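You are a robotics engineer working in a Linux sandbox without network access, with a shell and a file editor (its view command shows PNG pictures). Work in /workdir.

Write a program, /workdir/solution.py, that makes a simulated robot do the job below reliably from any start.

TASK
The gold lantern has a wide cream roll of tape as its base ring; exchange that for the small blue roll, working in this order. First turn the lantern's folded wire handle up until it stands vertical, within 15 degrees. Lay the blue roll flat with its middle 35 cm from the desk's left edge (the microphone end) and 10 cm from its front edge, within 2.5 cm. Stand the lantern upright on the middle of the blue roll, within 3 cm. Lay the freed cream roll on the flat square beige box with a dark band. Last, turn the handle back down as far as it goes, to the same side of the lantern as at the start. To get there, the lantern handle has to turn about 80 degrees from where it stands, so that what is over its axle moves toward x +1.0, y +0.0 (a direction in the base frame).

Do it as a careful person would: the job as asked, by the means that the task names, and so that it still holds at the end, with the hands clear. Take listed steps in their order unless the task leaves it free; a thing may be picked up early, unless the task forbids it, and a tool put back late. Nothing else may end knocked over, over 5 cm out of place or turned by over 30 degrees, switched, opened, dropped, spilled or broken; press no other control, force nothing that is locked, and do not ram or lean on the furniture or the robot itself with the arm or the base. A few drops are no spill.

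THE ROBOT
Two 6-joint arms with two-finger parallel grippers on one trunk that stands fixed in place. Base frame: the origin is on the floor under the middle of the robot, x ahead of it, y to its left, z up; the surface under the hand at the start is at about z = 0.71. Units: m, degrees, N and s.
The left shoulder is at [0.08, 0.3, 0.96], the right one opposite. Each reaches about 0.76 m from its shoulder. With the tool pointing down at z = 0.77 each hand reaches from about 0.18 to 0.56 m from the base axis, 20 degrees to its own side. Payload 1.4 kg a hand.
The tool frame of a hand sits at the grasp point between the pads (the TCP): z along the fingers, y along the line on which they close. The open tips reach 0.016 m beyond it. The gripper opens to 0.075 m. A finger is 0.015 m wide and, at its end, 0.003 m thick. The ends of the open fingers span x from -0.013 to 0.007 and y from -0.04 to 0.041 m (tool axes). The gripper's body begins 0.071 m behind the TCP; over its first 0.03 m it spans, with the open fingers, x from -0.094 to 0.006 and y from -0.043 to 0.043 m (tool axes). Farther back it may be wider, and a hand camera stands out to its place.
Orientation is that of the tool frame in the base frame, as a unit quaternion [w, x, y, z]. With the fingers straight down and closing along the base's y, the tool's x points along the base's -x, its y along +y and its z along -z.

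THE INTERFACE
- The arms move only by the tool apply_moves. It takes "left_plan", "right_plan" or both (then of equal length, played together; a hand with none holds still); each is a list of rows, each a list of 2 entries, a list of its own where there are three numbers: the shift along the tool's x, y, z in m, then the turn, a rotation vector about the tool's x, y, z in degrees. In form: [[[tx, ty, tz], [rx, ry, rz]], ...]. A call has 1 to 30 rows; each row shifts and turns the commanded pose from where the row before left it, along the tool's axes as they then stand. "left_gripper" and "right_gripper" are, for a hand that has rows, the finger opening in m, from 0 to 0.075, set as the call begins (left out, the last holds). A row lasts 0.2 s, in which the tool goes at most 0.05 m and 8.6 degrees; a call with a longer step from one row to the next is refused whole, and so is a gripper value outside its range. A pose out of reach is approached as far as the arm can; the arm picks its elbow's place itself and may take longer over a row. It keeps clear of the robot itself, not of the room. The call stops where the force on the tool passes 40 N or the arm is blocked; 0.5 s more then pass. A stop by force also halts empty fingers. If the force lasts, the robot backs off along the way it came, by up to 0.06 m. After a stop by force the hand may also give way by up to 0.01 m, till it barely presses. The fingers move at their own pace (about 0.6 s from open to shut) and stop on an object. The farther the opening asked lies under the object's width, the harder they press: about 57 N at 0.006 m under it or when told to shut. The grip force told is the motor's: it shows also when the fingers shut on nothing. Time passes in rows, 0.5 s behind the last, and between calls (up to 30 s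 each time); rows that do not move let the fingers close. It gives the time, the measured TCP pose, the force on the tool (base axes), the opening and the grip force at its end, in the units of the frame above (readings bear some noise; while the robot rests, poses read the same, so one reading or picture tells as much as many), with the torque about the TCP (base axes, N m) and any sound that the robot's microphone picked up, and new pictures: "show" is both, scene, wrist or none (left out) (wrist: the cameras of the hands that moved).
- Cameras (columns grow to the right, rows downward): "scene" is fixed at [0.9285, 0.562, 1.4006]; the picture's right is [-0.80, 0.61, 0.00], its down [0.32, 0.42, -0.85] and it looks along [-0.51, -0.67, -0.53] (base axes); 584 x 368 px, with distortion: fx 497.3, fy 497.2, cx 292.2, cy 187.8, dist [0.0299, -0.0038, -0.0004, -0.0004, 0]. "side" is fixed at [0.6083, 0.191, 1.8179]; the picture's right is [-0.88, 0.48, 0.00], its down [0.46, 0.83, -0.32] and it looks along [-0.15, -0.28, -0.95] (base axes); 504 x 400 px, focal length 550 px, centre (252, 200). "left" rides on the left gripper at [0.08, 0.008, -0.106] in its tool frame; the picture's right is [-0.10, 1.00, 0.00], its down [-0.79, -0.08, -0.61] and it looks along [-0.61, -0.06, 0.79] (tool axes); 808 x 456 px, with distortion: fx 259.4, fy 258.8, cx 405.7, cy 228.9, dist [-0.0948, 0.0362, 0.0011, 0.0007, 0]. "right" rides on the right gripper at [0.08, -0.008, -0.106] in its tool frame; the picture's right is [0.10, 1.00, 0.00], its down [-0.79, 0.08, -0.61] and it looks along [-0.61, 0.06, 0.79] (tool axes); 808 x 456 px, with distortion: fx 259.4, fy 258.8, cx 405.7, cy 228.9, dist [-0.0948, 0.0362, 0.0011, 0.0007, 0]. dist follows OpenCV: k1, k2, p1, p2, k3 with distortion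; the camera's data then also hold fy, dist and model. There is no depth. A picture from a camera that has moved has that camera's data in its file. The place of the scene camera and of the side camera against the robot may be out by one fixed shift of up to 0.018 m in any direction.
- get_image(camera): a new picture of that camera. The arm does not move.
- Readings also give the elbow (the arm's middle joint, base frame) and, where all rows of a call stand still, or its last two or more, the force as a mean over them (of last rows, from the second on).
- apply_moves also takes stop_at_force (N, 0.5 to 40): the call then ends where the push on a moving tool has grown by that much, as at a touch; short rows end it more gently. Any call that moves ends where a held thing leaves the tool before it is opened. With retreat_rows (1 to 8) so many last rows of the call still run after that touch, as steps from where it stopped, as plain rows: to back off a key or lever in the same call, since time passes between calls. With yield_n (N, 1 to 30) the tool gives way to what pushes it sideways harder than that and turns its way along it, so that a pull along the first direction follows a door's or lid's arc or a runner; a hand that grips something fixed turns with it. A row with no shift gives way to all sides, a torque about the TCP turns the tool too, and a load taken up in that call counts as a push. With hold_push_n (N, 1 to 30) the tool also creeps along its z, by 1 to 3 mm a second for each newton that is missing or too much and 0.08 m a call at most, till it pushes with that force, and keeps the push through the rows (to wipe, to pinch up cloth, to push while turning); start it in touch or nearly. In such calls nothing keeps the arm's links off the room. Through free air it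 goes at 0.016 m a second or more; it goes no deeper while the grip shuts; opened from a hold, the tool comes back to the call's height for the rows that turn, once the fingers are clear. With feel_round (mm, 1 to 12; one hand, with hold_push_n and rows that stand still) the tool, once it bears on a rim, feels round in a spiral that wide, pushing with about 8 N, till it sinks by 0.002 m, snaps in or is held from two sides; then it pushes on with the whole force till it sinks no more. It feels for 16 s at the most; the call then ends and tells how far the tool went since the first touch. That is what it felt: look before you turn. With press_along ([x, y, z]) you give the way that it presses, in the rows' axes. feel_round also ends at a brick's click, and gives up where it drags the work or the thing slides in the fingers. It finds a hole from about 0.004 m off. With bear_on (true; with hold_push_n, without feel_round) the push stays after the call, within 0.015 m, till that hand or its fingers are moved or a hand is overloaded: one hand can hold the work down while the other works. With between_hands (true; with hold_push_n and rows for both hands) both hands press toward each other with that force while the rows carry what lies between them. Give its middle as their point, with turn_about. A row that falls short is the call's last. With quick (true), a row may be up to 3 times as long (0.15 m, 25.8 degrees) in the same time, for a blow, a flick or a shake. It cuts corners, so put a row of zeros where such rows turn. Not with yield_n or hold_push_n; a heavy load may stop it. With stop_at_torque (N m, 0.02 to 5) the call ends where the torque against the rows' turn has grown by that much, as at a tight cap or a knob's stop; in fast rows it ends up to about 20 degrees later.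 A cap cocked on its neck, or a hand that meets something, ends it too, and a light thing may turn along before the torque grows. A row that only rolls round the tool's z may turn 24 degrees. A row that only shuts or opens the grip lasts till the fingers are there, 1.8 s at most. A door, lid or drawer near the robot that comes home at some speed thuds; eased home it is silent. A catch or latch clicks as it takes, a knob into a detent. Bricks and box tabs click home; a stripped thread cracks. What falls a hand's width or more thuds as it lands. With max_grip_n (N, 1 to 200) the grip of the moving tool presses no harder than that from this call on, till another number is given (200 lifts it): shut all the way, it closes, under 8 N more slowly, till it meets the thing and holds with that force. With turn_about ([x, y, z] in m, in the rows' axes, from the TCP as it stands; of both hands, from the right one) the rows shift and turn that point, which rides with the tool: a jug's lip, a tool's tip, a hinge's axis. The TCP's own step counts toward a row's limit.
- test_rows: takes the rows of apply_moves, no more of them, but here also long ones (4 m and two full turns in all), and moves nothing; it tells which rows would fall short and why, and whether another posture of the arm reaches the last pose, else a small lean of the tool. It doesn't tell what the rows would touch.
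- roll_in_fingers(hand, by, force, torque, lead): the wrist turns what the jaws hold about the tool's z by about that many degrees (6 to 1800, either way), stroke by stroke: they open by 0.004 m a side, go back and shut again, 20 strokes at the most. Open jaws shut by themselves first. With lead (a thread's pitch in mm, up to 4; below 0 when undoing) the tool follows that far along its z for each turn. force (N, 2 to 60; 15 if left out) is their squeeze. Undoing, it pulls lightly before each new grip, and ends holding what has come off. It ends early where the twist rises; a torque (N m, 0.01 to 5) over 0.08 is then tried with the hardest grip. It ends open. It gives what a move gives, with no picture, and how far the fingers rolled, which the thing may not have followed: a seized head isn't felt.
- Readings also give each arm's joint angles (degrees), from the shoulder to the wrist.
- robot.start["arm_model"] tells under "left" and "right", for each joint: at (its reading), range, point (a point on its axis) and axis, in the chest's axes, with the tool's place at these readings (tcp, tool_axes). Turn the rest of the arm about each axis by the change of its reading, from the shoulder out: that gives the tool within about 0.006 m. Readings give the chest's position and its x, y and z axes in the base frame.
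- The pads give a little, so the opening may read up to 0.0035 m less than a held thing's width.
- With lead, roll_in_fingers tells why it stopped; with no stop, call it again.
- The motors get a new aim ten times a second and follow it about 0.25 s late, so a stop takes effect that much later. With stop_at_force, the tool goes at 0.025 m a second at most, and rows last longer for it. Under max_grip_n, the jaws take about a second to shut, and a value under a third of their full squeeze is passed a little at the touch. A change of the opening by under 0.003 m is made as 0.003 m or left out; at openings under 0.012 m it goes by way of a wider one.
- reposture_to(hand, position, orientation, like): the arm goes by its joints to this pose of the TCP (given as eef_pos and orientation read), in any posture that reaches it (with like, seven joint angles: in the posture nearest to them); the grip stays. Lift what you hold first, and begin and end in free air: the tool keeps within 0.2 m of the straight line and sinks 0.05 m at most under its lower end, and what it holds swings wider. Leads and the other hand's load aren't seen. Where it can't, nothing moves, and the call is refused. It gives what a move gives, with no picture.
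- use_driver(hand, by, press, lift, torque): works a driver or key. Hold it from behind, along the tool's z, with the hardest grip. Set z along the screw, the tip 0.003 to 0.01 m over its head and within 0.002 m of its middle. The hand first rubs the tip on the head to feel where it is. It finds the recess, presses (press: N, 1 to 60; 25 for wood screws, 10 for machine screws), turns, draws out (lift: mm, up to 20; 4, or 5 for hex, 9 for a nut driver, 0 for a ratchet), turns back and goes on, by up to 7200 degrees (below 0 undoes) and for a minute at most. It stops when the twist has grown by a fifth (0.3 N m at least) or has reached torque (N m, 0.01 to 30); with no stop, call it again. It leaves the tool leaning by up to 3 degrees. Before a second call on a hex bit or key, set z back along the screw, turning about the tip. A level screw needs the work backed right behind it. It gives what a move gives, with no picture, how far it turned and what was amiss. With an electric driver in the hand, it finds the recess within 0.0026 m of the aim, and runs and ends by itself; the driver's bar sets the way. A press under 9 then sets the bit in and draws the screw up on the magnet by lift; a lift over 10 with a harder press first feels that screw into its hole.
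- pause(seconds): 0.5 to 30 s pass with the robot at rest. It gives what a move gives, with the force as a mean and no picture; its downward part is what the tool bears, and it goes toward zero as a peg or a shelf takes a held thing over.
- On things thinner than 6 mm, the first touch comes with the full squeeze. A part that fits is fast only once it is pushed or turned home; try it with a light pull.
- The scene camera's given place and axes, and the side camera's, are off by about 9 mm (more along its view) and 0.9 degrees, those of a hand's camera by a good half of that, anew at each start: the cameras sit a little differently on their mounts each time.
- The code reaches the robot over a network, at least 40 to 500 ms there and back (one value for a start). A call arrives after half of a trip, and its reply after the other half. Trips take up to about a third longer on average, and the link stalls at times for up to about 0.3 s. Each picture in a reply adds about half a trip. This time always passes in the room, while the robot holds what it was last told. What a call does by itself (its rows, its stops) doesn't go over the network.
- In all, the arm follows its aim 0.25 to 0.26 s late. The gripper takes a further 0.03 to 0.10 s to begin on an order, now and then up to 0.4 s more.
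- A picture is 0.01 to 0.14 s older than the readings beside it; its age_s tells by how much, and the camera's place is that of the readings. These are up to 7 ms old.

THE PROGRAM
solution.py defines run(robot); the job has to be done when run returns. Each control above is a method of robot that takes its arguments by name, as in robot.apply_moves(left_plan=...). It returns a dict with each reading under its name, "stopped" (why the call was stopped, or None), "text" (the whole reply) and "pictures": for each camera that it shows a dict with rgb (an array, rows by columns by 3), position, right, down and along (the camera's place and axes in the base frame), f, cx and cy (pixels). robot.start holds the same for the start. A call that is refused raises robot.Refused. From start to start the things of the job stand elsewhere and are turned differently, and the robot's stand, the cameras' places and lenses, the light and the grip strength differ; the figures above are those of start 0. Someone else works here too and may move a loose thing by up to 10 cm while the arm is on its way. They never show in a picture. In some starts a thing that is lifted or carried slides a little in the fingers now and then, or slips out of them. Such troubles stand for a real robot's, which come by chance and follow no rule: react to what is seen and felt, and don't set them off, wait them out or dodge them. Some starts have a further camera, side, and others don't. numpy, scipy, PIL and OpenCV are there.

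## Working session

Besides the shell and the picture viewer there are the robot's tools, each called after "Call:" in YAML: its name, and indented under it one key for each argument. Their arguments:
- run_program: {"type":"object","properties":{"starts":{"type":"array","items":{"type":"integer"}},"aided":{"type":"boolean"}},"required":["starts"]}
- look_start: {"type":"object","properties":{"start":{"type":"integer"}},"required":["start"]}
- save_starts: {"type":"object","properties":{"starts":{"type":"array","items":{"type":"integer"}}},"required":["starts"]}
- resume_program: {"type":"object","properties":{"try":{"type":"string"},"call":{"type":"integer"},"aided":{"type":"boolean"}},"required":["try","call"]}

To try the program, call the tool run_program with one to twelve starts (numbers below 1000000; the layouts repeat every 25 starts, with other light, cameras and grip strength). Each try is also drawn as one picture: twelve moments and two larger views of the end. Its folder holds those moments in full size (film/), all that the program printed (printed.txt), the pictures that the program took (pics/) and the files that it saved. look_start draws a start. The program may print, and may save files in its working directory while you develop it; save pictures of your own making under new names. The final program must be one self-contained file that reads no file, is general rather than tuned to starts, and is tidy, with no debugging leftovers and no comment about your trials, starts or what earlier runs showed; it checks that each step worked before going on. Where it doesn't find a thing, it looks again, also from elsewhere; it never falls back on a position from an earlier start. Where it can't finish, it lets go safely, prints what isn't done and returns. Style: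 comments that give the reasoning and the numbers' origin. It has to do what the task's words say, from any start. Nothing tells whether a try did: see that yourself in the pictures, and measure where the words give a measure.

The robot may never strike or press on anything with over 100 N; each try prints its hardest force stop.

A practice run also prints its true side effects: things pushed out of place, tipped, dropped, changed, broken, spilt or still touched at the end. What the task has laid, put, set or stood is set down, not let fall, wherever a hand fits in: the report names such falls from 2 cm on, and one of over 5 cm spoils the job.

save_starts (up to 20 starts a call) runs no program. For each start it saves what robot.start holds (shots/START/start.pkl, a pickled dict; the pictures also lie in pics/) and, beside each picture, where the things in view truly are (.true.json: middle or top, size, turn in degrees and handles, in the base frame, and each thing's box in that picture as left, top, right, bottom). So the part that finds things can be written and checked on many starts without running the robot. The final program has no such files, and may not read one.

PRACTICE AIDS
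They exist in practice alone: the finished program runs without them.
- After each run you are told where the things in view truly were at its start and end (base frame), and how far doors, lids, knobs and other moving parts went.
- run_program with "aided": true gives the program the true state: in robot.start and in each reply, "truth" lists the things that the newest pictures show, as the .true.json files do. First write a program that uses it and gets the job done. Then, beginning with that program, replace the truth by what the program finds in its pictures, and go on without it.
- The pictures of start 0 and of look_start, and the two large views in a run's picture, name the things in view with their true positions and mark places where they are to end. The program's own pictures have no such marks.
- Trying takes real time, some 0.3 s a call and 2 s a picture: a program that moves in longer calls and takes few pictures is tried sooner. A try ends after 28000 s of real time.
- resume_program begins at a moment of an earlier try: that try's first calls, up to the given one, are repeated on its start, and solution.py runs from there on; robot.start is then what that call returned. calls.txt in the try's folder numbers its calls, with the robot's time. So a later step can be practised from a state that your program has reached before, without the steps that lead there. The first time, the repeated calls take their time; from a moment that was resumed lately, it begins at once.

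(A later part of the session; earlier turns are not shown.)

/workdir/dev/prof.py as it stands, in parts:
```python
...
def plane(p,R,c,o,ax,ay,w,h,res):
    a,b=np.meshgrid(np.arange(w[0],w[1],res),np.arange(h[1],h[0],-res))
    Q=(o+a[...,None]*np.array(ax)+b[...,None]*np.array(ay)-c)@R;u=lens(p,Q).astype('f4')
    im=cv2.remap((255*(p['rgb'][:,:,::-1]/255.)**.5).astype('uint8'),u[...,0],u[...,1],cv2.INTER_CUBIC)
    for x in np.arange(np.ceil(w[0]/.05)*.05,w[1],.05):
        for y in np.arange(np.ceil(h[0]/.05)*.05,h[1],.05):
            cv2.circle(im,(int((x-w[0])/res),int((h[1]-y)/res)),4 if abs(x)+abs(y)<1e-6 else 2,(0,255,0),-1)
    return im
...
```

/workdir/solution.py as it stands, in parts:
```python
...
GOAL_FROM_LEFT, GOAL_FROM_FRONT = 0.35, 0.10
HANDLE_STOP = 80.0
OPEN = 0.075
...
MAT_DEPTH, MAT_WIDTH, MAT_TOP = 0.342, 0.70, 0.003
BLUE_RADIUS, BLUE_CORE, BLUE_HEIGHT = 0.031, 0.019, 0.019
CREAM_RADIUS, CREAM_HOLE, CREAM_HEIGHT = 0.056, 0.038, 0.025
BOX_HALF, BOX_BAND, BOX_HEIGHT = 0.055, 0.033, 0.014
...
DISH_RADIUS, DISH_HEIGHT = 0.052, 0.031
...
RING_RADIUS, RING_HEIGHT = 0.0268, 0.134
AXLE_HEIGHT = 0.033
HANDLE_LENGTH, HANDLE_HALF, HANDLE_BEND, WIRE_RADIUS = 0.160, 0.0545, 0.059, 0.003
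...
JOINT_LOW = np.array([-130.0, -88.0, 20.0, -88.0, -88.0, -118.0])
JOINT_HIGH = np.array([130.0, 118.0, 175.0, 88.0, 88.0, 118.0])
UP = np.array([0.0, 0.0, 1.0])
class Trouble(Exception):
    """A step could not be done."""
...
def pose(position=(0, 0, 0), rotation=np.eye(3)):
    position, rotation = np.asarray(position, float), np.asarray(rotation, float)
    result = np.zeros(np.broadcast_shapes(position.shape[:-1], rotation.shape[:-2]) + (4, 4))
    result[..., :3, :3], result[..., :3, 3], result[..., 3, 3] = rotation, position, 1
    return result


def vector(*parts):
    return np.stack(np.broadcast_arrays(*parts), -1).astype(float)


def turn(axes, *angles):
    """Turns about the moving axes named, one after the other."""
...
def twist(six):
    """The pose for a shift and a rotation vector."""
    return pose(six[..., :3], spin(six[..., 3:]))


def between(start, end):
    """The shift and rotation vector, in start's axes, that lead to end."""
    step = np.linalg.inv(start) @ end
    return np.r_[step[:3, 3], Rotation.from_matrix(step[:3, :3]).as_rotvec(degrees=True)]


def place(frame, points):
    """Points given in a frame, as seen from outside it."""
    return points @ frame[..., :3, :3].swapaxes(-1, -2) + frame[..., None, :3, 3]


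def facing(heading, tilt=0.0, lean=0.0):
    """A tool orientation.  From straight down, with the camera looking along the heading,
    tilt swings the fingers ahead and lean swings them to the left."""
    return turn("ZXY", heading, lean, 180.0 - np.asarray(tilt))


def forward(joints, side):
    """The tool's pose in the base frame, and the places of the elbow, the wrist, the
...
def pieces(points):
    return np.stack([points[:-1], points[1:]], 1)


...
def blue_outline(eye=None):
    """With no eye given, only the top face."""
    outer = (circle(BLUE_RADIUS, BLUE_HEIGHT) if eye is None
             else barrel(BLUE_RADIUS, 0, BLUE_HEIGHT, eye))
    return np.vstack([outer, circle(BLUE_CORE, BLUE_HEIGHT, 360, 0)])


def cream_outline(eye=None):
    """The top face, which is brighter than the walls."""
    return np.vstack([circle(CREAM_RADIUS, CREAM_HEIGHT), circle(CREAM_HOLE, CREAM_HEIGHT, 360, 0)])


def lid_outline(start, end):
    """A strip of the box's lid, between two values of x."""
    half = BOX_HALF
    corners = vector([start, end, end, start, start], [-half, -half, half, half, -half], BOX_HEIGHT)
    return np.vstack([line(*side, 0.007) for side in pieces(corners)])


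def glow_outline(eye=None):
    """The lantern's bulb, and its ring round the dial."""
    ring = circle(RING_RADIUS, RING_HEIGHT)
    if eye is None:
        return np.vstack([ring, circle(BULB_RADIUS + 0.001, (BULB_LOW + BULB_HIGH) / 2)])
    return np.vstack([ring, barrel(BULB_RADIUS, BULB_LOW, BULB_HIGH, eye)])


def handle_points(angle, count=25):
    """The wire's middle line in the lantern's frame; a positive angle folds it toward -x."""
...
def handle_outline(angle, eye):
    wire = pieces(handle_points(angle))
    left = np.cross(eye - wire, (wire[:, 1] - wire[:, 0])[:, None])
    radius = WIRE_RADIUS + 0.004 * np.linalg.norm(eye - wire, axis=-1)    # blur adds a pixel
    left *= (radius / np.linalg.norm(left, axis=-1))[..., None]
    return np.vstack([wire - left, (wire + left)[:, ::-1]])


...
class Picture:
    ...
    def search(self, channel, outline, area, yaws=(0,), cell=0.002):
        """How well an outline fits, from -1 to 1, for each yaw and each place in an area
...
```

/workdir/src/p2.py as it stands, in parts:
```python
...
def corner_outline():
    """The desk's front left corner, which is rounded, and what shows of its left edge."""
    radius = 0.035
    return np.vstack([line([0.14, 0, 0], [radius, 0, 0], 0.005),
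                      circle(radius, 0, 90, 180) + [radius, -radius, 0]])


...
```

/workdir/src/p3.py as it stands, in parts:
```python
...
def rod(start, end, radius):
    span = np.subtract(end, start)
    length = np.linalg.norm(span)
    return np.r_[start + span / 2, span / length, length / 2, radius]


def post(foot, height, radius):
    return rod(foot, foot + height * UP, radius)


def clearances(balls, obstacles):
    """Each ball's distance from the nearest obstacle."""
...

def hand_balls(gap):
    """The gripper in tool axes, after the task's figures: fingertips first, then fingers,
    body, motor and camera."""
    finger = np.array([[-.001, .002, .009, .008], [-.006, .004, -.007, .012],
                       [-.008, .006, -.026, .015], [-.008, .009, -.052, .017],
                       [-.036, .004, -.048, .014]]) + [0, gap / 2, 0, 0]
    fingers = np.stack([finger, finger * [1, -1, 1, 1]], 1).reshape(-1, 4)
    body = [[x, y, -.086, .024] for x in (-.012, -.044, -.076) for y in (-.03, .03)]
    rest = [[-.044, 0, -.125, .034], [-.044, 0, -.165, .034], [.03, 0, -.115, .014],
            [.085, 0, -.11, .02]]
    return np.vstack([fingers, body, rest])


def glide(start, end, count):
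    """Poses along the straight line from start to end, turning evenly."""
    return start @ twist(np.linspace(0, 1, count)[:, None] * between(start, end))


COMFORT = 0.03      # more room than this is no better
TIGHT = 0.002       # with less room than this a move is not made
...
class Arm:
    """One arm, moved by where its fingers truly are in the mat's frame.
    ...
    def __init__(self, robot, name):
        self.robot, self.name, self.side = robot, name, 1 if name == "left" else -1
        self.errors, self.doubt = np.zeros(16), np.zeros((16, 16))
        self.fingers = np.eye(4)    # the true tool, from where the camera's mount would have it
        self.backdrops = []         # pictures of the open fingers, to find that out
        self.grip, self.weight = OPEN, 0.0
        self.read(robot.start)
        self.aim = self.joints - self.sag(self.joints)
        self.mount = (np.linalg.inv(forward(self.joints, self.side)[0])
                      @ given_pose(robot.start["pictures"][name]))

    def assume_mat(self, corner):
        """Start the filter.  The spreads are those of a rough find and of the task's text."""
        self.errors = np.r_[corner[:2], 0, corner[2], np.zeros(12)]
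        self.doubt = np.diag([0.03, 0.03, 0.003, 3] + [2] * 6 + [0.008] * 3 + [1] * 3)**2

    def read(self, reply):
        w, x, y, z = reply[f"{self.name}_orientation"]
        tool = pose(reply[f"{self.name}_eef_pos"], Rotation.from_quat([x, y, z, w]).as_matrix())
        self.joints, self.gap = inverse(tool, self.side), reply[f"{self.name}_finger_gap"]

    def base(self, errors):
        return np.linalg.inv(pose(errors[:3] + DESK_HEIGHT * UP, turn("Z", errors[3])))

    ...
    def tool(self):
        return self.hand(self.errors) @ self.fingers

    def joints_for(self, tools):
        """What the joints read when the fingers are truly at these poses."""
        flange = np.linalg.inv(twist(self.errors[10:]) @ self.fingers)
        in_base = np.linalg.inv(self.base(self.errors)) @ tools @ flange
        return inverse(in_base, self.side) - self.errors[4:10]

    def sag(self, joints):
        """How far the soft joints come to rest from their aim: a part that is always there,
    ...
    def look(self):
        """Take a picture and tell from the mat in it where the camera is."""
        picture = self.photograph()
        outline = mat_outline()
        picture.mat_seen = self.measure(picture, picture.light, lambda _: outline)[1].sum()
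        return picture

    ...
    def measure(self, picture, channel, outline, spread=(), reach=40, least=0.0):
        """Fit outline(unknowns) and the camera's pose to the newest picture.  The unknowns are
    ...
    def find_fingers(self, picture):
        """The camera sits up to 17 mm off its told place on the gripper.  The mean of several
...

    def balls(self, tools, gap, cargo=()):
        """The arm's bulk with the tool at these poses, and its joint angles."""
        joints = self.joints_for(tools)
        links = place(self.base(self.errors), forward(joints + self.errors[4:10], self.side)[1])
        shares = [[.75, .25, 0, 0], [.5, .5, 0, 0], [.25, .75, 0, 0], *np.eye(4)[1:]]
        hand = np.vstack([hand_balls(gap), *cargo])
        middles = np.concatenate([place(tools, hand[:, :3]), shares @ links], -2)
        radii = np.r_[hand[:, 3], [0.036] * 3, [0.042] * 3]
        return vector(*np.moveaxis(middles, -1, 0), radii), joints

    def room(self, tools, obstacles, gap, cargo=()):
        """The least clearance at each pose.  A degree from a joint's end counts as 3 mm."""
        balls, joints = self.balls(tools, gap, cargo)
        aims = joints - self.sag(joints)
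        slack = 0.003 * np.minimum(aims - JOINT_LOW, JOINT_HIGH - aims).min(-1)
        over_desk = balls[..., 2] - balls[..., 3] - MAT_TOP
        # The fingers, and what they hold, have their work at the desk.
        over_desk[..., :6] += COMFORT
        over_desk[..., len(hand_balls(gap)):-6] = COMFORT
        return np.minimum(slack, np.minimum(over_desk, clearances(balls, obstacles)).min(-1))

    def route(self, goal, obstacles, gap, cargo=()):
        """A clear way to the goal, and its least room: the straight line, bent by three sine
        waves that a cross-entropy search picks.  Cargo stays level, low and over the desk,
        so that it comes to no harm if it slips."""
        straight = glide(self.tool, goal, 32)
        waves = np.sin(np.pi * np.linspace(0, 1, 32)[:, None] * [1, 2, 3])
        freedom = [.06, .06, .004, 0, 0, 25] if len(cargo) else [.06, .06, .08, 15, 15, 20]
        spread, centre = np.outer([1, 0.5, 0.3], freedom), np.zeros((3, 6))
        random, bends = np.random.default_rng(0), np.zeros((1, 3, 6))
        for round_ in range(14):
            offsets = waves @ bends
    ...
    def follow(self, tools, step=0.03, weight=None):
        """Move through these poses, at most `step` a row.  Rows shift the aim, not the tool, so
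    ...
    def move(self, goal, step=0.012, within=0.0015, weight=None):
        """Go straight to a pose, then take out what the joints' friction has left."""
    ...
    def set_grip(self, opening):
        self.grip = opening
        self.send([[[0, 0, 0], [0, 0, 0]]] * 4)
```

View /workdir/pics/v.jpg

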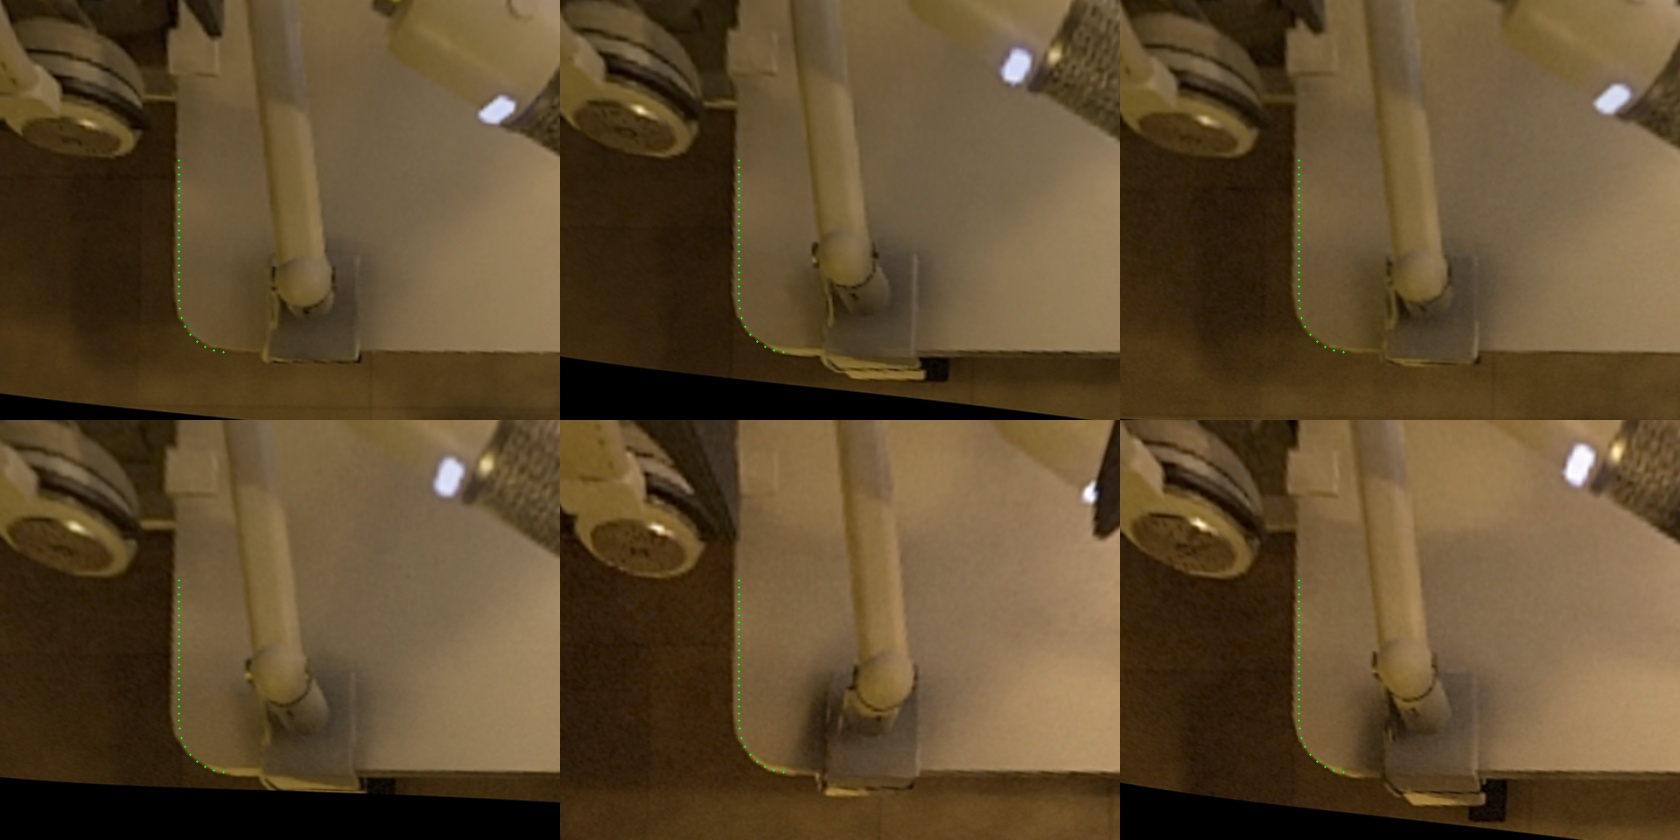

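```bash
cd /workdir; python3 - <<'E'
s=open('src/p3.py').read()
a=s.index('    def balls(self');b=s.index('    def route(')
s=s[:a]+'''    def room(self, tools, obstacles, gap, cargo=()):
        """The least clearance at each pose.  A degree from a joint's end counts as 3 mm."""
        joints = self.joints_for(tools)
        aims = joints - self.sag(joints)
        slack = 0.003 * np.minimum(aims - JOINT_LOW, JOINT_HIGH - aims).min(-1)
        # The robot guards its trunk by the aims, wherever the arm truly is.
        trunk = clearances(bulk(*forward(aims, self.side), gap), TRUNK).min(-1)
        links = place(self.base(self.errors), forward(joints + self.errors[4:10], self.side)[1])
        balls = bulk(tools, links, gap, cargo)
        over_desk = balls[..., 2] - balls[..., 3] - MAT_TOP
        over_desk[..., :len(cargo) + 6] += COMFORT    # fingers and cargo have their work there
        things = np.minimum(over_desk, clearances(balls, obstacles)).min(-1)
        return np.minimum.reduce([slack, trunk, things])

    def as_obstacles(self):
        links = place(self.base(self.errors), forward(self.joints + self.errors[4:10], self.side)[1])
        hand = place(self.tool, np.array([[-.02, 0, .02], [-.04, 0, -.17], [.1, 0, -.11]]))
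        return [rod(links[0], links[1], 0.045), rod(links[1], links[3], 0.06),
                rod(hand[0], hand[1], 0.07), rod(hand[1], hand[2], 0.03)]

'''+s[b:]
a=s.index('def hand_balls');b=s.index('def glide')
s=s[:a]+'''def bulk(tools, links, gap, cargo=()):
    """Balls that fill the arm: cargo, fingers from their tips back, the gripper's body, its
    motor and camera (in tool axes, after the task's figures), then forearm and wrist."""
    finger = np.array([[-.001, .002, .009, .008], [-.006, .004, -.007, .012],
                       [-.008, .006, -.026, .015], [-.008, .009, -.052, .017],
                       [-.036, .004, -.048, .014]]) + [0, gap / 2, 0, 0]
    hand = np.vstack([*cargo, np.stack([finger, finger * [1, -1, 1, 1]], 1).reshape(-1, 4),
                      [[x, y, -.086, .024] for x in (-.012, -.044, -.076) for y in (-.03, .03)],
                      [[-.044, 0, -.125, .034], [-.044, 0, -.165, .034]],
                      [[.03, 0, -.115, .014], [.085, 0, -.11, .02]]])
    shares = [[.75, .25, 0, 0], [.5, .5, 0, 0], [.25, .75, 0, 0], *np.eye(4)[1:]]
    middles = np.concatenate([place(tools, hand[:, :3]), shares @ links], -2)
    return vector(*np.moveaxis(middles, -1, 0), np.r_[hand[:, 3], [0.036] * 3, [0.042] * 3])


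'''+s[b:]
s=s.replace('''COMFORT = 0.03 ''','''# The beam under the shoulders, in the base frame, as test_rows keeps the hands off it.
TRUNK = [post(np.array([0.165 - 3, 0, 0.79]), 0.087, 3)]

COMFORT = 0.03 ''')
s=s.replace('''    span = np.subtract(end, start)
''','''    start, span = np.array(start), np.subtract(end, start)
''').replace("return rod(foot, foot + height * UP, radius)","return rod(foot, np.add(foot, height * UP), radius)").replace("post(np.array([0.165 - 3, 0, 0.79]),","post([0.165 - 3, 0, 0.79],")
open('src/p3.py','w').write(s)
E
cat > src/p4.py <<'E'
# ---------------------------------------------------------------- the job

# What is to be kept clear of on this desk, from its front left corner.
FIXTURES = np.array([
    rod([.085, -.277, .128], [.185, -.095, .183], .033),    # microphone
    post([.035, -.098, 0], .115, .035),                     # its clamp
    rod([.035, -.098, .09], [.27, -.068, .118], .022),      # its arm
    rod([.26, -.068, .14], [.175, -.113, .19], .035),       # its forearm
    post([.21, .055, 0], .19, .09),                         # headset
    post([.321, -.324, 0], .172, .042),                     # tumbler
    rod([.372, -.57, .115], [.372, -.41, .115], .042),      # phone
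    rod([.40, -.90, .11], [.40, -.59, .11], .075),          # small screen
    rod([.44, -.60, 0], [1.0, -.60, 0], 2),                 # large screen and all behind it
    post([.207, -1.0, 0], .048, .06),                       # trackball
    post([.089, -1.02, 0], .025, .055)])                    # palm pad

WORK_AREA = np.array([-0.01, 0.34, -0.62, 0.30])
LANTERN_WEIGHT = 4.5        # N, as the arm's sag tells it
WIRE_GAP, CAGE_GAP = 0.045, 0.014
WIRE_SEAT = np.array([-0.004, 0, -0.005])   # the wire's place between the fingers, tool axes
ATTEMPTS = 4


def raised(tool, height):
    return pose(height * UP) @ tool


def grid(*values):
    return [axis.ravel() for axis in np.meshgrid(*values, indexing="ij")]


def astride(lantern, angle, spot, skew, tilt, heading):
    """The tool's pose with the wire between its fingers, `spot` degrees round the bend from
    its top, and with the pads turned by `skew` out of the loop's plane."""
    point = vector(0, -HANDLE_HALF * np.sin(np.radians(spot)),
                   HANDLE_LENGTH - HANDLE_BEND * (1 - np.cos(np.radians(spot))))
    rotation = turn("X", spot) @ facing(heading, tilt, -np.sign(heading) * skew)
    handle = lantern @ pose(AXLE_HEIGHT * UP, turn("Y", -angle))
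    return handle @ pose(point, rotation) @ pose(-WIRE_SEAT)


def backed(tool, distance=0.055):
    return tool @ pose(-distance * UP)


class Job:
    def __init__(self, robot):
        self.right, self.left = Arm(robot, "right"), Arm(robot, "left")
        self.arm = self.right       # the one at work; the other waits out of its way
        self.robot = robot
        self.left_edge = None
        self.places = {}            # the pose of the middle of each thing's foot
        self.handle = None          # its angle, positive to the side where it lay at first

    def at(self, name):
        return self.places[name][:3, 3]

    @property
    def goal(self):
        return np.array([GOAL_FROM_FRONT, self.left_edge - GOAL_FROM_LEFT, 0])

    # Getting about.

    def obstacles(self, arm, without=()):
        found = [*(FIXTURES + np.eye(8)[1] * self.left_edge)]
        found += (self.left if arm is self.right else self.right).as_obstacles()
        for name, height, radius in (("blue", BLUE_HEIGHT, BLUE_RADIUS),
                                     ("cream", CREAM_HEIGHT, CREAM_RADIUS),
                                     ("box", BOX_HEIGHT, 1.2 * BOX_HALF)):
            if name in self.places and name not in without:
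                found.append(post(self.at(name), height, radius))
        if "lantern" in self.places and "lantern" not in without:
            foot = self.at("lantern")
            found += [post(foot - foot[2] * UP, foot[2] + DISH_HEIGHT + 0.003, CREAM_RADIUS),
                      post(foot, RING_HEIGHT + 0.008, RING_RADIUS + 0.002)]
            if "handle" not in without:
                wire = place(self.places["lantern"], handle_points(self.handle, 7))[[0, *range(3, 10), -1]]
                found += [rod(*ends, 0.006) for ends in pieces(wire)]
        return found

    def travel(self, goal, without=(), cargo=(), step=0.03):
        arm = self.arm
        way, room = arm.route(goal, self.obstacles(arm, without), arm.grip, cargo)
        if room.min() < min(TIGHT, room[0] - TIGHT):
            raise Trouble("no clear way for the hand")
        return arm.follow(way[1:], step)

    def look_at(self, target, distance, heading, tilt):
        """Look from as near to this direction as there is room for.  The target is put 17
        degrees over the picture's middle, clear of the fingers."""
        arm = self.arm
        headings, tilts, leans, distances = grid(np.arange(-120, 121, 15), (0, 15, 30, 45),
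                                                 (-30, -15, 0, 15, 30), (1, 1.25, 1.5))
        rotations = facing(headings, tilts, leans)
        sight = arm.mount[:3, 3] + distance * distances[:, None] * (arm.mount[:3, :3] @ [0, -.29, .96])
        tools = pose(target - (rotations @ sight[..., None])[..., 0], rotations)
        apart = np.degrees(Rotation.from_matrix(rotations @ facing(heading, tilt).T).magnitude())
        scores = (np.minimum(arm.room(tools, self.obstacles(arm), OPEN), COMFORT)
                  - 0.0002 * apart - 0.015 * distances)
        arm.grip = OPEN
        self.travel(tools[scores.argmax()])
        return arm.look()

    # Finding things.

    def survey(self):
        """Raise both hands over everything, and get the bearings of the mat and the desk."""
        for arm, over in ((self.left, [0.30, 0.36, 0.34]), (self.right, [0.34, -0.22, 0.32])):
            arm.follow([pose(arm.tool[:3, 3] + 0.14 * UP, facing(0, 15)), pose(over, facing(0, 20))])
        corner = find_mat(self.robot.start["pictures"])
        for arm in (self.right, self.left):
            arm.assume_mat(corner)
        self.right.look()
        self.left.errors[:4], self.left.doubt[:4, :4] = self.right.errors[:4], self.right.doubt[:4, :4]
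        self.find_left_edge()
        self.spot_all(self.right.look())

    def find_left_edge(self):
        arm, outline = self.left, corner_outline()
        home = arm.tool
        for shift, heading in ((0, 0), (0.05, 15), (-0.05, -10)):
            if shift:
                arm.follow([home @ pose([0, shift, 0], turn("Z", -heading))])
            picture = arm.look()
            scores, places = picture.search(picture.light, outline, (-0.008, 0.008, 0.15, 0.9))
            scores = scores[0].max(0)
            if scores.max() > 0.6:      # the desk ends at the first such corner
                first = np.argmax(scores > 0.6)
                self.left_edge = places[0, 0, first + scores[first:first + 6].argmax(), 1]
                return
        raise Trouble("the desk's left edge is not to be seen")

    def spot_all(self, picture):
        for name in ("lantern", "blue", "box"):
            self.spot(name, picture)

    def level(self, point):
        return MAT_TOP if point[1] < 0 else 0.0

    def spot(self, name, picture, area=WORK_AREA, level=None):
        """Find a thing in the newest picture and note its place; tells whether it was there."""
        if name == "lantern":
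            return self.spot_lantern(picture, area, level)
        lift = (MAT_TOP if level is None else level) * UP
        if name == "box":
            channel, band = picture.light, BOX_HALF - BOX_BAND
            outline, yaws = lid_outline(-BOX_HALF, band), np.arange(0, 360, 6)
            scores, places = picture.search(channel, outline + lift, area, yaws, 0.003)
            scores = 0.6 * scores + 0.4 * picture.search(
                picture.blue, lid_outline(band, BOX_HALF) + lift, area, yaws, 0.003)[0]
        else:
            channel = picture.blue if name == "blue" else picture.light
            outline = blue_outline() if name == "blue" else cream_outline()
            scores, places = picture.search(channel, outline + lift, area)
        (x, y, yaw), score = best_place(scores, places)
        if score < {"blue": 0.42, "cream": 0.35, "box": 0.5}[name]:
            return False
        foot = np.array([x, y, self.level((x, y)) if level is None else level])
        if name == "blue":
            outline = blue_outline(picture.camera[:3, 3] - foot)

        def frame(change):
            return pose(foot + [*change[:2], 0], turn("Z", yaw + change[2]))

        change, support = self.arm.measure(picture, channel, lambda c: place(frame(c), outline),
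                                           [0.01, 0.01, 3 * (name == "box")], 15, least=0.2)
        if support.mean() >= 0.2:
            self.places[name] = frame(change)
        return support.mean() >= 0.2

    def spot_lantern(self, picture, area, level):
        lift = (0.02 if level is None else level) * UP
        scores, places = picture.search(picture.light, glow_outline() + lift, area)
        scores += picture.search(-picture.gold, glow_outline() + lift, area)[0]
        (x, y, _), score = best_place(scores / 2, places)
        if score < 0.48:
            return False
        foot = lift + [x, y, 0]
        outline = glow_outline(picture.camera[:3, 3] - foot)[:, ::-1] + foot
        foot = foot + self.arm.measure(picture, picture.gold, lambda shift: outline + shift,
                                       [0.01, 0.01, 0.012 if level is None else 0.002], 15)[0]
        if "lantern" in self.places:
            before = self.places["lantern"]
            yaws = np.degrees(np.arctan2(before[1, 0], before[0, 0])) + np.arange(-75, 76, 3)
        else:
            yaws = np.arange(-90, 90, 3)
        yaw, angle, score = search_handle(picture, foot, yaws)
        if score < 0.3:
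            return False
        if "lantern" not in self.places and angle < 0:
            yaw, angle = yaw + 180, -angle
        return self.track_lantern(picture, pose(foot, turn("Z", yaw)), angle,
                                  [0.004, 0.004, 0.003, 1, 1, 3, 4])

    def track_lantern(self, picture, lantern, angle, spread):
        """Fit glow and wire, with this much doubt in x, y, z, three turns and the angle."""
        eye = (np.linalg.inv(lantern) @ picture.camera)[:3, 3]
        glow = glow_outline(eye)[:, ::-1]

        def outline(change):
            return place(lantern @ twist(change[:6]),
                         np.vstack([glow, handle_outline(angle + change[6], eye)]))

        change, support = self.arm.measure(picture, picture.gold, outline, spread, 25, least=0.15)
        self.support = support[:30].mean(), support[30:len(glow)].mean(), support[len(glow):].mean()
        if support.mean() >= 0.15:
            self.places["lantern"], self.handle = lantern @ twist(change[:6]), angle + change[6]
        return support.mean() >= 0.15

    def find(self, name, level=None):
        """Look where the thing was last seen, then from other sides, then over the whole desk."""
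        close = [(60, 20), (15, 20), (100, 30)] if name == "lantern" else [(0, 15), (50, 15), (-40, 15)]
        views = []
        if name in self.places:
            middle = self.at(name) + ([-0.03, 0, 0.08] if name == "lantern" else 0)
            views = [(middle, 0.30, *view) for view in close]
        views += [(np.array([0.12, y, 0]), 0.42, heading, 15)
                  for heading in (0, 50) for y in (-0.2, -0.4, 0.0)]
        for view in views:
            if self.spot(name, self.look_at(*view), level=level):
                return
        raise Trouble(f"the {name} is not to be seen")

    # The handle.

    def choose_wire_grip(self, lanterns, angles, spots):
        """The way to take the wire that leaves the most room all along.  The pads should face
        the way the wire goes; a folded handle can only be had from above, with them skewed."""
        arm = self.arm
        spot, folded, upright, tilt, heading = grid(
            spots, (-55, -45, -35), (0, 15, 30, 45), (-30, -15, 0, 15, 30, 45), (90, -90))

        def grips(lantern, angle, i=slice(None)):
            skew = upright[i] + (folded[i] - upright[i]) * angle / HANDLE_STOP
            return astride(lantern, angle, spot[i], skew, tilt[i], heading[i])

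        tools = [grips(*pair) for pair in zip(lanterns, angles)]
        tools += [backed(tools[0]), backed(tools[-1])]
        room = arm.room(np.array(tools), self.obstacles(arm, ("handle",)), WIRE_GAP).min(0)
        scores = np.minimum(room, COMFORT) - 0.0001 * (
            abs(spot) + abs(tilt) + abs(folded + 35) + abs(upright - 30))
        best = scores.argmax()
        self.choice = room[best], spot[best], folded[best], upright[best], tilt[best], heading[best]
        if room[best] < TIGHT:
            raise Trouble("the handle is out of reach")
        return lambda lantern, angle: grips(lantern, angle, best)

    def reach_wire(self, grip):
        """Bring the fingers astride the wire, looking again on the way in."""
        arm = self.arm
        arm.find_fingers(arm.look())
        arm.grip = WIRE_GAP
        self.travel(backed(grip(self.places["lantern"], self.handle)))
        for distance in (0.025, 0):
            if not self.track_lantern(arm.look(), self.places["lantern"], self.handle,
                                      [0.002, 0.002, 0.001, 0.3, 0.3, 2, 2]):
                self.let_go_of_wire()
                return False
            arm.move(backed(grip(self.places["lantern"], self.handle), distance))
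        return True

    def let_go_of_wire(self):
        self.arm.set_grip(WIRE_GAP)
        self.arm.follow([backed(self.arm.tool)], 0.012)

    def swing_handle(self, end):
        """Lead the wire along its arc between fingers that do not quite close on it, so that
        a millimetre's error does not drag the lantern."""
        arm = self.arm
        grip = self.choose_wire_grip([self.places["lantern"]] * 5, np.linspace(self.handle, end, 5),
                                     (0, 30, 60, -30, -60))
        if not self.reach_wire(grip):
            return
        arm.set_grip(CAGE_GAP)
        lantern, start = self.places["lantern"], self.handle
        # The wire trails by half the play in the fingers, which is about 2 degrees.
        beyond = end + np.sign(end - start) * (4 if end else 2)
        for leg in pieces(np.linspace(start, beyond, int(abs(beyond - start) / 15) + 2)):
            arm.follow([grip(lantern, angle) for angle in np.linspace(*leg, 5)[1:]], 0.008)
        arm.move(grip(lantern, beyond), 0.004)
        arm.move(grip(lantern, end), 0.004)
        self.handle = end
        self.let_go_of_wire()

    def turn_handle(self, end, within, level):
        for _ in range(ATTEMPTS):
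            self.find("lantern", level)
            if abs(self.handle - end) < within:
                return
            self.swing_handle(end)
        raise Trouble("the handle does not follow")

    # The rolls.

    def move_roll(self, name, target):
        """One try at carrying a roll to a place."""
        blue = name == "blue"
        radius, height = (BLUE_RADIUS, BLUE_HEIGHT) if blue else (CREAM_RADIUS, CREAM_HEIGHT)
        # The blue roll goes between the fingers whole; the cream one is taken by its wall.
        width = 2 * radius if blue else radius - CREAM_HOLE
        opening = min(width + 0.03, OPEN)
        tilts, sides, headings = np.meshgrid(np.arange(15, 61, 5), [0] if blue else [-1, 1],
                                             np.arange(-120, 121, 10), indexing="ij")
        rotations = facing(headings, tilts)
        seat = vector(0, sides * (radius - width / 2), 0.007)
        grips = pose((height / 2 + 0.001) * UP - (rotations @ seat[..., None])[..., 0], rotations)
        arm = self.arm
        obstacles = self.obstacles(arm, (name, "box") if not blue else (name,))
        rooms = [np.minimum(COMFORT, np.minimum(*arm.room(
            np.array([pose(foot + lift * UP) @ grips for lift in (0, 0.06)]), obstacles, opening)))
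            for foot in (self.at(name), target)]
        room = np.minimum(rooms[0][..., :, None], rooms[1][..., None, :])
        scores = (room + 0.2 * (rooms[0][..., :, None] + rooms[1][..., None, :])
                  - 0.0002 * abs(tilts - 35)[..., None]
                  - 0.00004 * (abs(headings[..., :, None] - headings[..., None, :])
                               + abs(headings[..., :, None]) + abs(headings[..., None, :])))
        tilt, side, first, last = np.unravel_index(scores.argmax(), scores.shape)
        self.choice = room[tilt, side, first, last], tilts[tilt, 0, 0], side, headings[0, 0, first], headings[0, 0, last]
        if room[tilt, side, first, last] < TIGHT:
            raise Trouble(f"the {name} roll is out of reach")
        take, put = grips[tilt, side, first], pose(target) @ grips[tilt, side, last]

        arm.find_fingers(arm.look())
        arm.grip = opening
        self.travel(raised(pose(self.at(name)) @ take, 0.07))
        for lift in (0.035, 0):
            before = self.at(name)
            area = np.repeat(before[:2], 2) + [-0.025, 0.025, -0.025, 0.025]
            if not self.spot(name, arm.look(), area):
                return
            arm.move(raised(pose(self.at(name)) @ take, lift + 0.012 * (lift == 0)))
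        arm.move(pose(self.at(name)) @ take, 0.006)
        arm.set_grip(0)
        held = abs(arm.gap - width + 0.002) < 0.006
        if held:
            angles = np.radians(np.arange(0, 360, 45))
            rim = vector(np.cos(angles), np.sin(angles), 0) * (radius - height / 2) + height / 2 * UP
            cargo = vector(*place(np.linalg.inv(take), rim).T, height / 2)
            carry = MAT_TOP + BOX_HEIGHT + 0.01
            arm.move(raised(arm.tool, carry - self.at(name)[2]), within=0.004)
            held = (self.travel(raised(put, carry - target[2]), (name, "box"), cargo, 0.012)
                    and arm.move(raised(put, 0.008), within=0.003)
                    and arm.move(raised(put, -0.001), 0.004))
            self.places[name] = pose((arm.tool @ np.linalg.inv(take))[:3, 3])
        arm.set_grip(opening)
        arm.follow([raised(arm.tool, 0.06)], 0.012)

    def lay_blue(self):
        for _ in range(ATTEMPTS):
            self.find("blue")
            if np.linalg.norm((self.at("blue") - self.goal)[:2]) < 0.012:
                return
            self.move_roll("blue", self.goal)
        raise Trouble("the blue roll does not get to its place")

    def lay_cream(self):
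        self.find("cream")
        self.find("box")
        self.move_roll("cream", self.at("box") + BOX_HEIGHT * UP)
        self.find("cream", MAT_TOP + BOX_HEIGHT)

    # The lantern.

    def stand_lantern(self):
        arm = self.arm
        self.find("lantern", MAT_TOP + CREAM_HEIGHT)
        self.places["cream"] = pose(self.at("lantern") * [1, 1, 0] + MAT_TOP * UP)
        start = self.places["lantern"]
        end = pose(self.at("blue") + BLUE_HEIGHT * UP, start[:3, :3])
        grip = self.choose_wire_grip([start, end], [0, 0], (0,))
        if not self.reach_wire(grip):
            return
        arm.set_grip(0)
        carry = MAT_TOP + CREAM_HEIGHT + 0.012
        hold = np.linalg.inv(self.places["lantern"]) @ arm.tool
        arm.move(raised(arm.tool, carry - self.at("lantern")[2]), 0.006, 0.003, LANTERN_WEIGHT)
        above = raised(end, carry - end[2, 3]) @ hold
        hanging = [0.006, 0.006, 0.003, 3, 3, 4, 3]
        self.track_lantern(arm.look(), arm.tool @ np.linalg.inv(hold), self.handle, hanging)
        hold = np.linalg.inv(self.places["lantern"]) @ arm.tool
        for point in glide(arm.tool, above, 4)[1:]:
            arm.follow([point], 0.008)
        for height in (0.008, 0.004):
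            self.track_lantern(arm.look(), arm.tool @ np.linalg.inv(hold), self.handle, hanging)
            hold = np.linalg.inv(self.places["lantern"]) @ arm.tool
            arm.move(pose(end[:3, 3] + height * UP - self.at("lantern")) @ arm.tool, 0.004, 0.002)
        arm.move(raised(arm.tool, -0.007), 0.004, 0.004, weight=0)
        self.places["lantern"] = end
        self.let_go_of_wire()

    def withdraw(self):
        self.look_at(np.array([0.12, -0.2, 0]), 0.45, 0, 15)


def run(robot):
    job = Job(robot)
    job.survey()
    job.turn_handle(0, 6, MAT_TOP + CREAM_HEIGHT)
    job.lay_blue()
    job.stand_lantern()
    job.find("lantern", BLUE_HEIGHT)
    job.lay_cream()
    job.turn_handle(HANDLE_STOP, 3, BLUE_HEIGHT)
    job.withdraw()
E
cat > dev/hooks.py <<'E'


# ======== dev hooks ========
import pickle,traceback,time,functools
np.set_printoptions(precision=3,suppress=True,linewidth=220)
class D: txt=[];pics=[];T={};M=None;moves=[];depth=0;calls=0;time=0;job=None
def say(*a): D.txt.append('  '*D.depth+' '.join(str(x) for x in a))
def tomat(p): return turn('Z',D.M[2]).T@(np.array(p,float)-[D.M[0],D.M[1],.71])
NAMES={'blue':'insulating tape','cream':'masking tape','box':'sealed box of bass strings','lantern':'table lantern'}
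HALF={'blue':.0095,'cream':.0125,'box':.007,'lantern':.067}
def mm(v): return '['+' '.join(str(int(round(x*1e3))) for x in v)+']'
def state():
    if not D.T: return ''
    return ' '.join(f"{k[:2]}{mm(tomat(D.T[n]['centre'])-[0,0,HALF[k]])}"+(f"t{D.T[n].get('tilt')}" if D.T[n].get('tilt') else '') for k,n in NAMES.items() if n in D.T)+f" yaw{D.T['table lantern']['yaw']+90-D.M[2]:.0f} h{D.T['lantern handle']['now']}"
def note(r):
    for t in r.get('truth') or []: D.T[t['name']]=t
class Spy:
    def __init__(s,r):
        s.r=r;s.start=r.start;s.Refused=r.Refused;note(r.start)
        if D.T:
            L=D.T['table lantern'];yaw=L['yaw']+90
            D.M=np.r_[(np.r_[L['centre'][:2],0]-turn('Z',yaw)@[.108,-.128,0])[:2],yaw]
    def __getattr__(s,n):
        def f(**k):
            r=getattr(s.r,n)(**k);note(r);D.calls+=1;D.last=r;D.time=r.get('time_s',D.time)
            if r.get('stopped') or 'short' in r['text']: say('!!',D.calls,r.get('stopped'),[l for l in r['text'].split('\n') if 'short' in l])
            for l in r['text'].split('\n'):
                if 'sound' in l or 'heard' in l: say('!!',l)
            return r
        return f
def wrap(cls,name,after=None,head=False):
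    f=getattr(cls,name)
    @functools.wraps(f)
    def g(s,*a,**k):
        if head: say(f'>{name}',*[x for x in a if isinstance(x,(str,int,float))],f'#{D.calls} t{D.time}');D.depth+=1
        t=time.process_time()
        try: r=f(s,*a,**k)
        finally:
            if head: D.depth-=1
        D.cpu=time.process_time()-t
        if after: after(s,r,*a,**k)
        return r
    setattr(cls,name,g)
def a_photo(s,r):
    d=dict(D.last['pictures'][s.name]);j=D.job
    D.pics.append(dict(arm=s.name,data=d,joints=s.joints.copy(),gap=s.gap,errors=s.errors.copy(),doubt=s.doubt.copy(),fingers=s.fingers.copy(),mount=s.mount,T=dict(D.T),places=dict(j.places),handle=j.handle,call=D.calls,stack=[f.name for f in traceback.extract_stack() if f.name not in('g','a_photo','run','<module>')][-4:]));D.before=s.tool
def a_look(s,r):
    D.pics[-1]['camera']=r.camera;b=between(D.before,s.tool)
    say(f'pic{len(D.pics)-1} {s.name[0]} mat {r.mat_seen:.0f} jump{mm(b[:3])}{b[3:].round(1)} tcp{mm(s.tool[:3,3])} q{s.joints.round()}')
def err(s,name):
    n=NAMES[name]
    if n not in D.T: return mm(s.at(name))
    c=place(s.places[name],np.array([[0,0,HALF[name]]]))[0]
    return mm(s.at(name))+' err'+mm(c-tomat(D.T[n]['centre']))
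def a_spot(s,r,name,*a,**k):
    if name!='lantern' or not r: say('spot',name,bool(r),f'{D.score:.2f} sup {D.sup:.2f}',err(s,name) if r else '')
def a_track(s,r,*a):
    if not r: say('track FAIL',np.round(s.support,2));return
    R=s.places['lantern'][:3,:3];T=D.T
    say('lantern',err(s,'lantern'),f'tilt {np.degrees(np.arccos(min(1,R[2,2]))):.1f} yaw {np.degrees(np.arctan2(R[1,0],R[0,0])):.1f} h {s.handle:.1f} sup',np.round(s.support,2),f'{D.score:.2f}/{D.hscore:.2f}',f"true t{T['table lantern']['tilt']} y{T['table lantern']['yaw']+90-D.M[2]:.0f} h{T['lantern handle']['now']}" if T else '')
def a_meas(s,r,*a,**k): D.sup=r[1].mean()
def a_send(s,r,*a,**k): pass
def a_follow(s,r,tools,*a,**k):
    D.moves.append((s.name,s.aim.copy(),s.joints.copy(),s.weight,bool(r),D.calls));D.miss=getattr(D,'miss',[])+[np.linalg.norm(between(s.tool,tools[-1])[:3])]
def a_move(s,r,goal,*a,**k): say('move',mm(goal[:3,3]),'miss',mm(D.miss[-5:]),'' if r else 'STOPPED');D.miss=[]
def a_route(s,r,goal,*a): say('route to',mm(goal[:3,3]),'room',mm(r[1][[0,r[1].argmin(),-1]]),'dev',mm([np.linalg.norm(r[0][:,:3,3]-np.linspace(r[0][0,:3,3],goal[:3,3],len(r[0])),axis=1).max()]),f'cpu {D.cpu:.1f}')
def a_fing(s,r,p): b=between(np.eye(4),s.fingers);say('fingers',len(s.backdrops),round(r,2),mm(b[:3]),b[3:].round(1))
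def a_grip(s,r,o): say('grip',o,'gap',s.gap,state())
def a_end(s,r,*a,**k): say('=',getattr(s,'choice',None) and np.round(s.choice,3),state())
_bp=best_place;_sh=search_handle;D.score=D.hscore=D.sup=0
def best_place(*a): r=_bp(*a);D.score=r[1];return r
def search_handle(*a): r=_sh(*a);D.hscore=r[2];return r
for n,f in[('photograph',a_photo),('look',a_look),('measure',a_meas),('follow',a_follow),('move',a_move),('route',a_route),('find_fingers',a_fing),('set_grip',a_grip)]: wrap(Arm,n,f)
wrap(Job,'spot',a_spot);wrap(Job,'track_lantern',a_track)
wrap(Job,'__init__',lambda s,r,robot:setattr(D,'job',s))
for n in('find',): wrap(Job,n,None,True)
for n in('survey','swing_handle','move_roll','stand_lantern','withdraw','carry_lantern'):
    if hasattr(Job,n): wrap(Job,n,a_end,True)
if TRUE_MAT:
    def find_mat(*a): return D.M+[.012,-.015,1.5]
_run=run
def run(robot):
    try: _run(Spy(robot))
    except BaseException as e:
        say(traceback.format_exc());print('EXC',repr(e))
    finally:
        say('END',state(),'left_edge',D.job.left_edge,'calls',D.calls,'pics',len(D.pics),'cpu',round(time.process_time()))
        open('log.txt','w').write('\n'.join(D.txt)+'\n')
        for p in D.pics: p['data']['rgb']=cv2.imencode('.png',p['data']['rgb'])[1]
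        pickle.dump(dict(pics=D.pics,moves=D.moves,M=D.M,start=robot.start),open('log.pkl','wb'))
E
cat > dev/build.sh <<'E'
#!/bin/bash
cd /workdir
if [ "$1" = final ]; then cat src/p?.py > solution.py; else (cat src/p?.py; echo "TRUE_MAT=${1:-0}"; cat dev/hooks.py) > solution.py; fi
python3 -c "import ast;ast.parse(open('solution.py').read())" && wc -l solution.py
E
chmod +x dev/build.sh; dev/build.sh 1; df -h /workdir | tail -1
```

```text
1174 solution.py
/dev/vda        252G  1.8G   80G   3% /
```

Call:
run_program:
  starts: [0]
  aided: true

```text
start 0: the program ran to its end; ended at 276 s after 205 calls; force stops 0; side effects: none; picture: runs/008_start0/film.png
truly, at the start (base frame, m): lantern handle middle [0.408, -0.12, 0.787], turned to 80.0 degrees (shut -80.0, open 80.0); insulating tape middle [0.493, -0.254, 0.722], turned 162.0 degrees; desk left side top [0.52, 0.12, 0.71], turned -90.0 degrees; table lantern middle [0.5, -0.12, 0.805], turned -90.0 degrees; masking tape middle [0.5, -0.12, 0.725], turned -90.0 degrees; sealed box of bass strings middle [0.643, -0.351, 0.72], turned -91.0 degrees; microphone mute button middle [0.521, 0.241, 0.893], slid to -0.0 (shut 0.0, open 0.002); microphone middle [0.514, 0.224, 0.86], turned to -0.0 degrees (shut -10.0, open 45.0); microphone arm middle [0.535, 0.346, 0.813], turned to 0.0 degrees (shut -50.0, open 15.0); lantern dial middle [0.5, -0.12, 0.876], turned to 120.0 degrees (shut 0.0, open 180.0); microphone forearm middle [0.606, 0.34, 0.884], turned to -0.0 degrees (shut -40.0, open 60.0); felt desk mat middle [0.563, -0.342, 0.711], turned -90.0 degrees; headset middle [0.6, 0.485, 0.801], turned -90.0 degrees; palm pad middle [0.479, -0.59, 0.72]; thumb ball middle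 [0.597, -0.569, 0.74], turned to -0.0 degrees (shut 0.0, open 360.0); steel tumbler middle [0.711, 0.106, 0.796], turned -90.0 degrees
truly, at the end (base frame, m): lantern handle middle [0.394, 0.084, 0.778], turned to 80.0 degrees (shut -80.0, open 80.0); insulating tape middle [0.487, 0.083, 0.719], turned -178.0 degrees; desk left side top [0.52, 0.12, 0.71], turned -90.0 degrees; table lantern middle [0.486, 0.087, 0.796], turned -88.0 degrees; masking tape middle [0.646, -0.344, 0.739], turned -89.0 degrees; sealed box of bass strings middle [0.643, -0.351, 0.72], turned -91.0 degrees; microphone mute button middle [0.521, 0.241, 0.893], slid to -0.0 (shut 0.0, open 0.002); microphone middle [0.514, 0.224, 0.86], turned to -0.0 degrees (shut -10.0, open 45.0); microphone arm middle [0.535, 0.346, 0.813], turned to 0.0 degrees (shut -50.0, open 15.0); lantern dial middle [0.486, 0.087, 0.867], turned to 122.0 degrees (shut 0.0, open 180.0); microphone forearm middle [0.606, 0.34, 0.884], turned to -0.0 degrees (shut -40.0, open 60.0); felt desk mat middle [0.563, -0.342, 0.711], turned -90.0 degrees; headset middle [0.6, 0.485, 0.801], turned -90.0 degrees
truly, parts that move: lantern handle turns from -80 (shut) to 80 (open) degrees: 80 at the start, -11.2 to 80 on the way, 80 at the end; microphone mute button slides from 0 (shut) to 2 (open) mm: -0 at the start, -0 to -0 on the way, -0 at the end; microphone turns from -10 (shut) to 45 (open) degrees: -0 at the start, -0 to -0 on the way, -0 at the end; microphone arm turns from -50 (shut) to 15 (open) degrees: 0 at the start, 0 to 0 on the way, 0 at the end; lantern dial turns from 0 (shut) to 180 (open) degrees: 120 at the start, 120 to 122 on the way, 122 at the end; microphone forearm turns from -40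 (shut) to 60 (open) degrees: -0 at the start, -0 to -0 on the way, -0 at the end; thumb ball turns from 0 (shut) to 360 (open) degrees: -0 at the start, -0 to -0 on the way, -0 at the end; small monitor turns from 0 (shut) to 20 (open) degrees: -0 at the start, -0 to -0 on the way, -0 at the end
```

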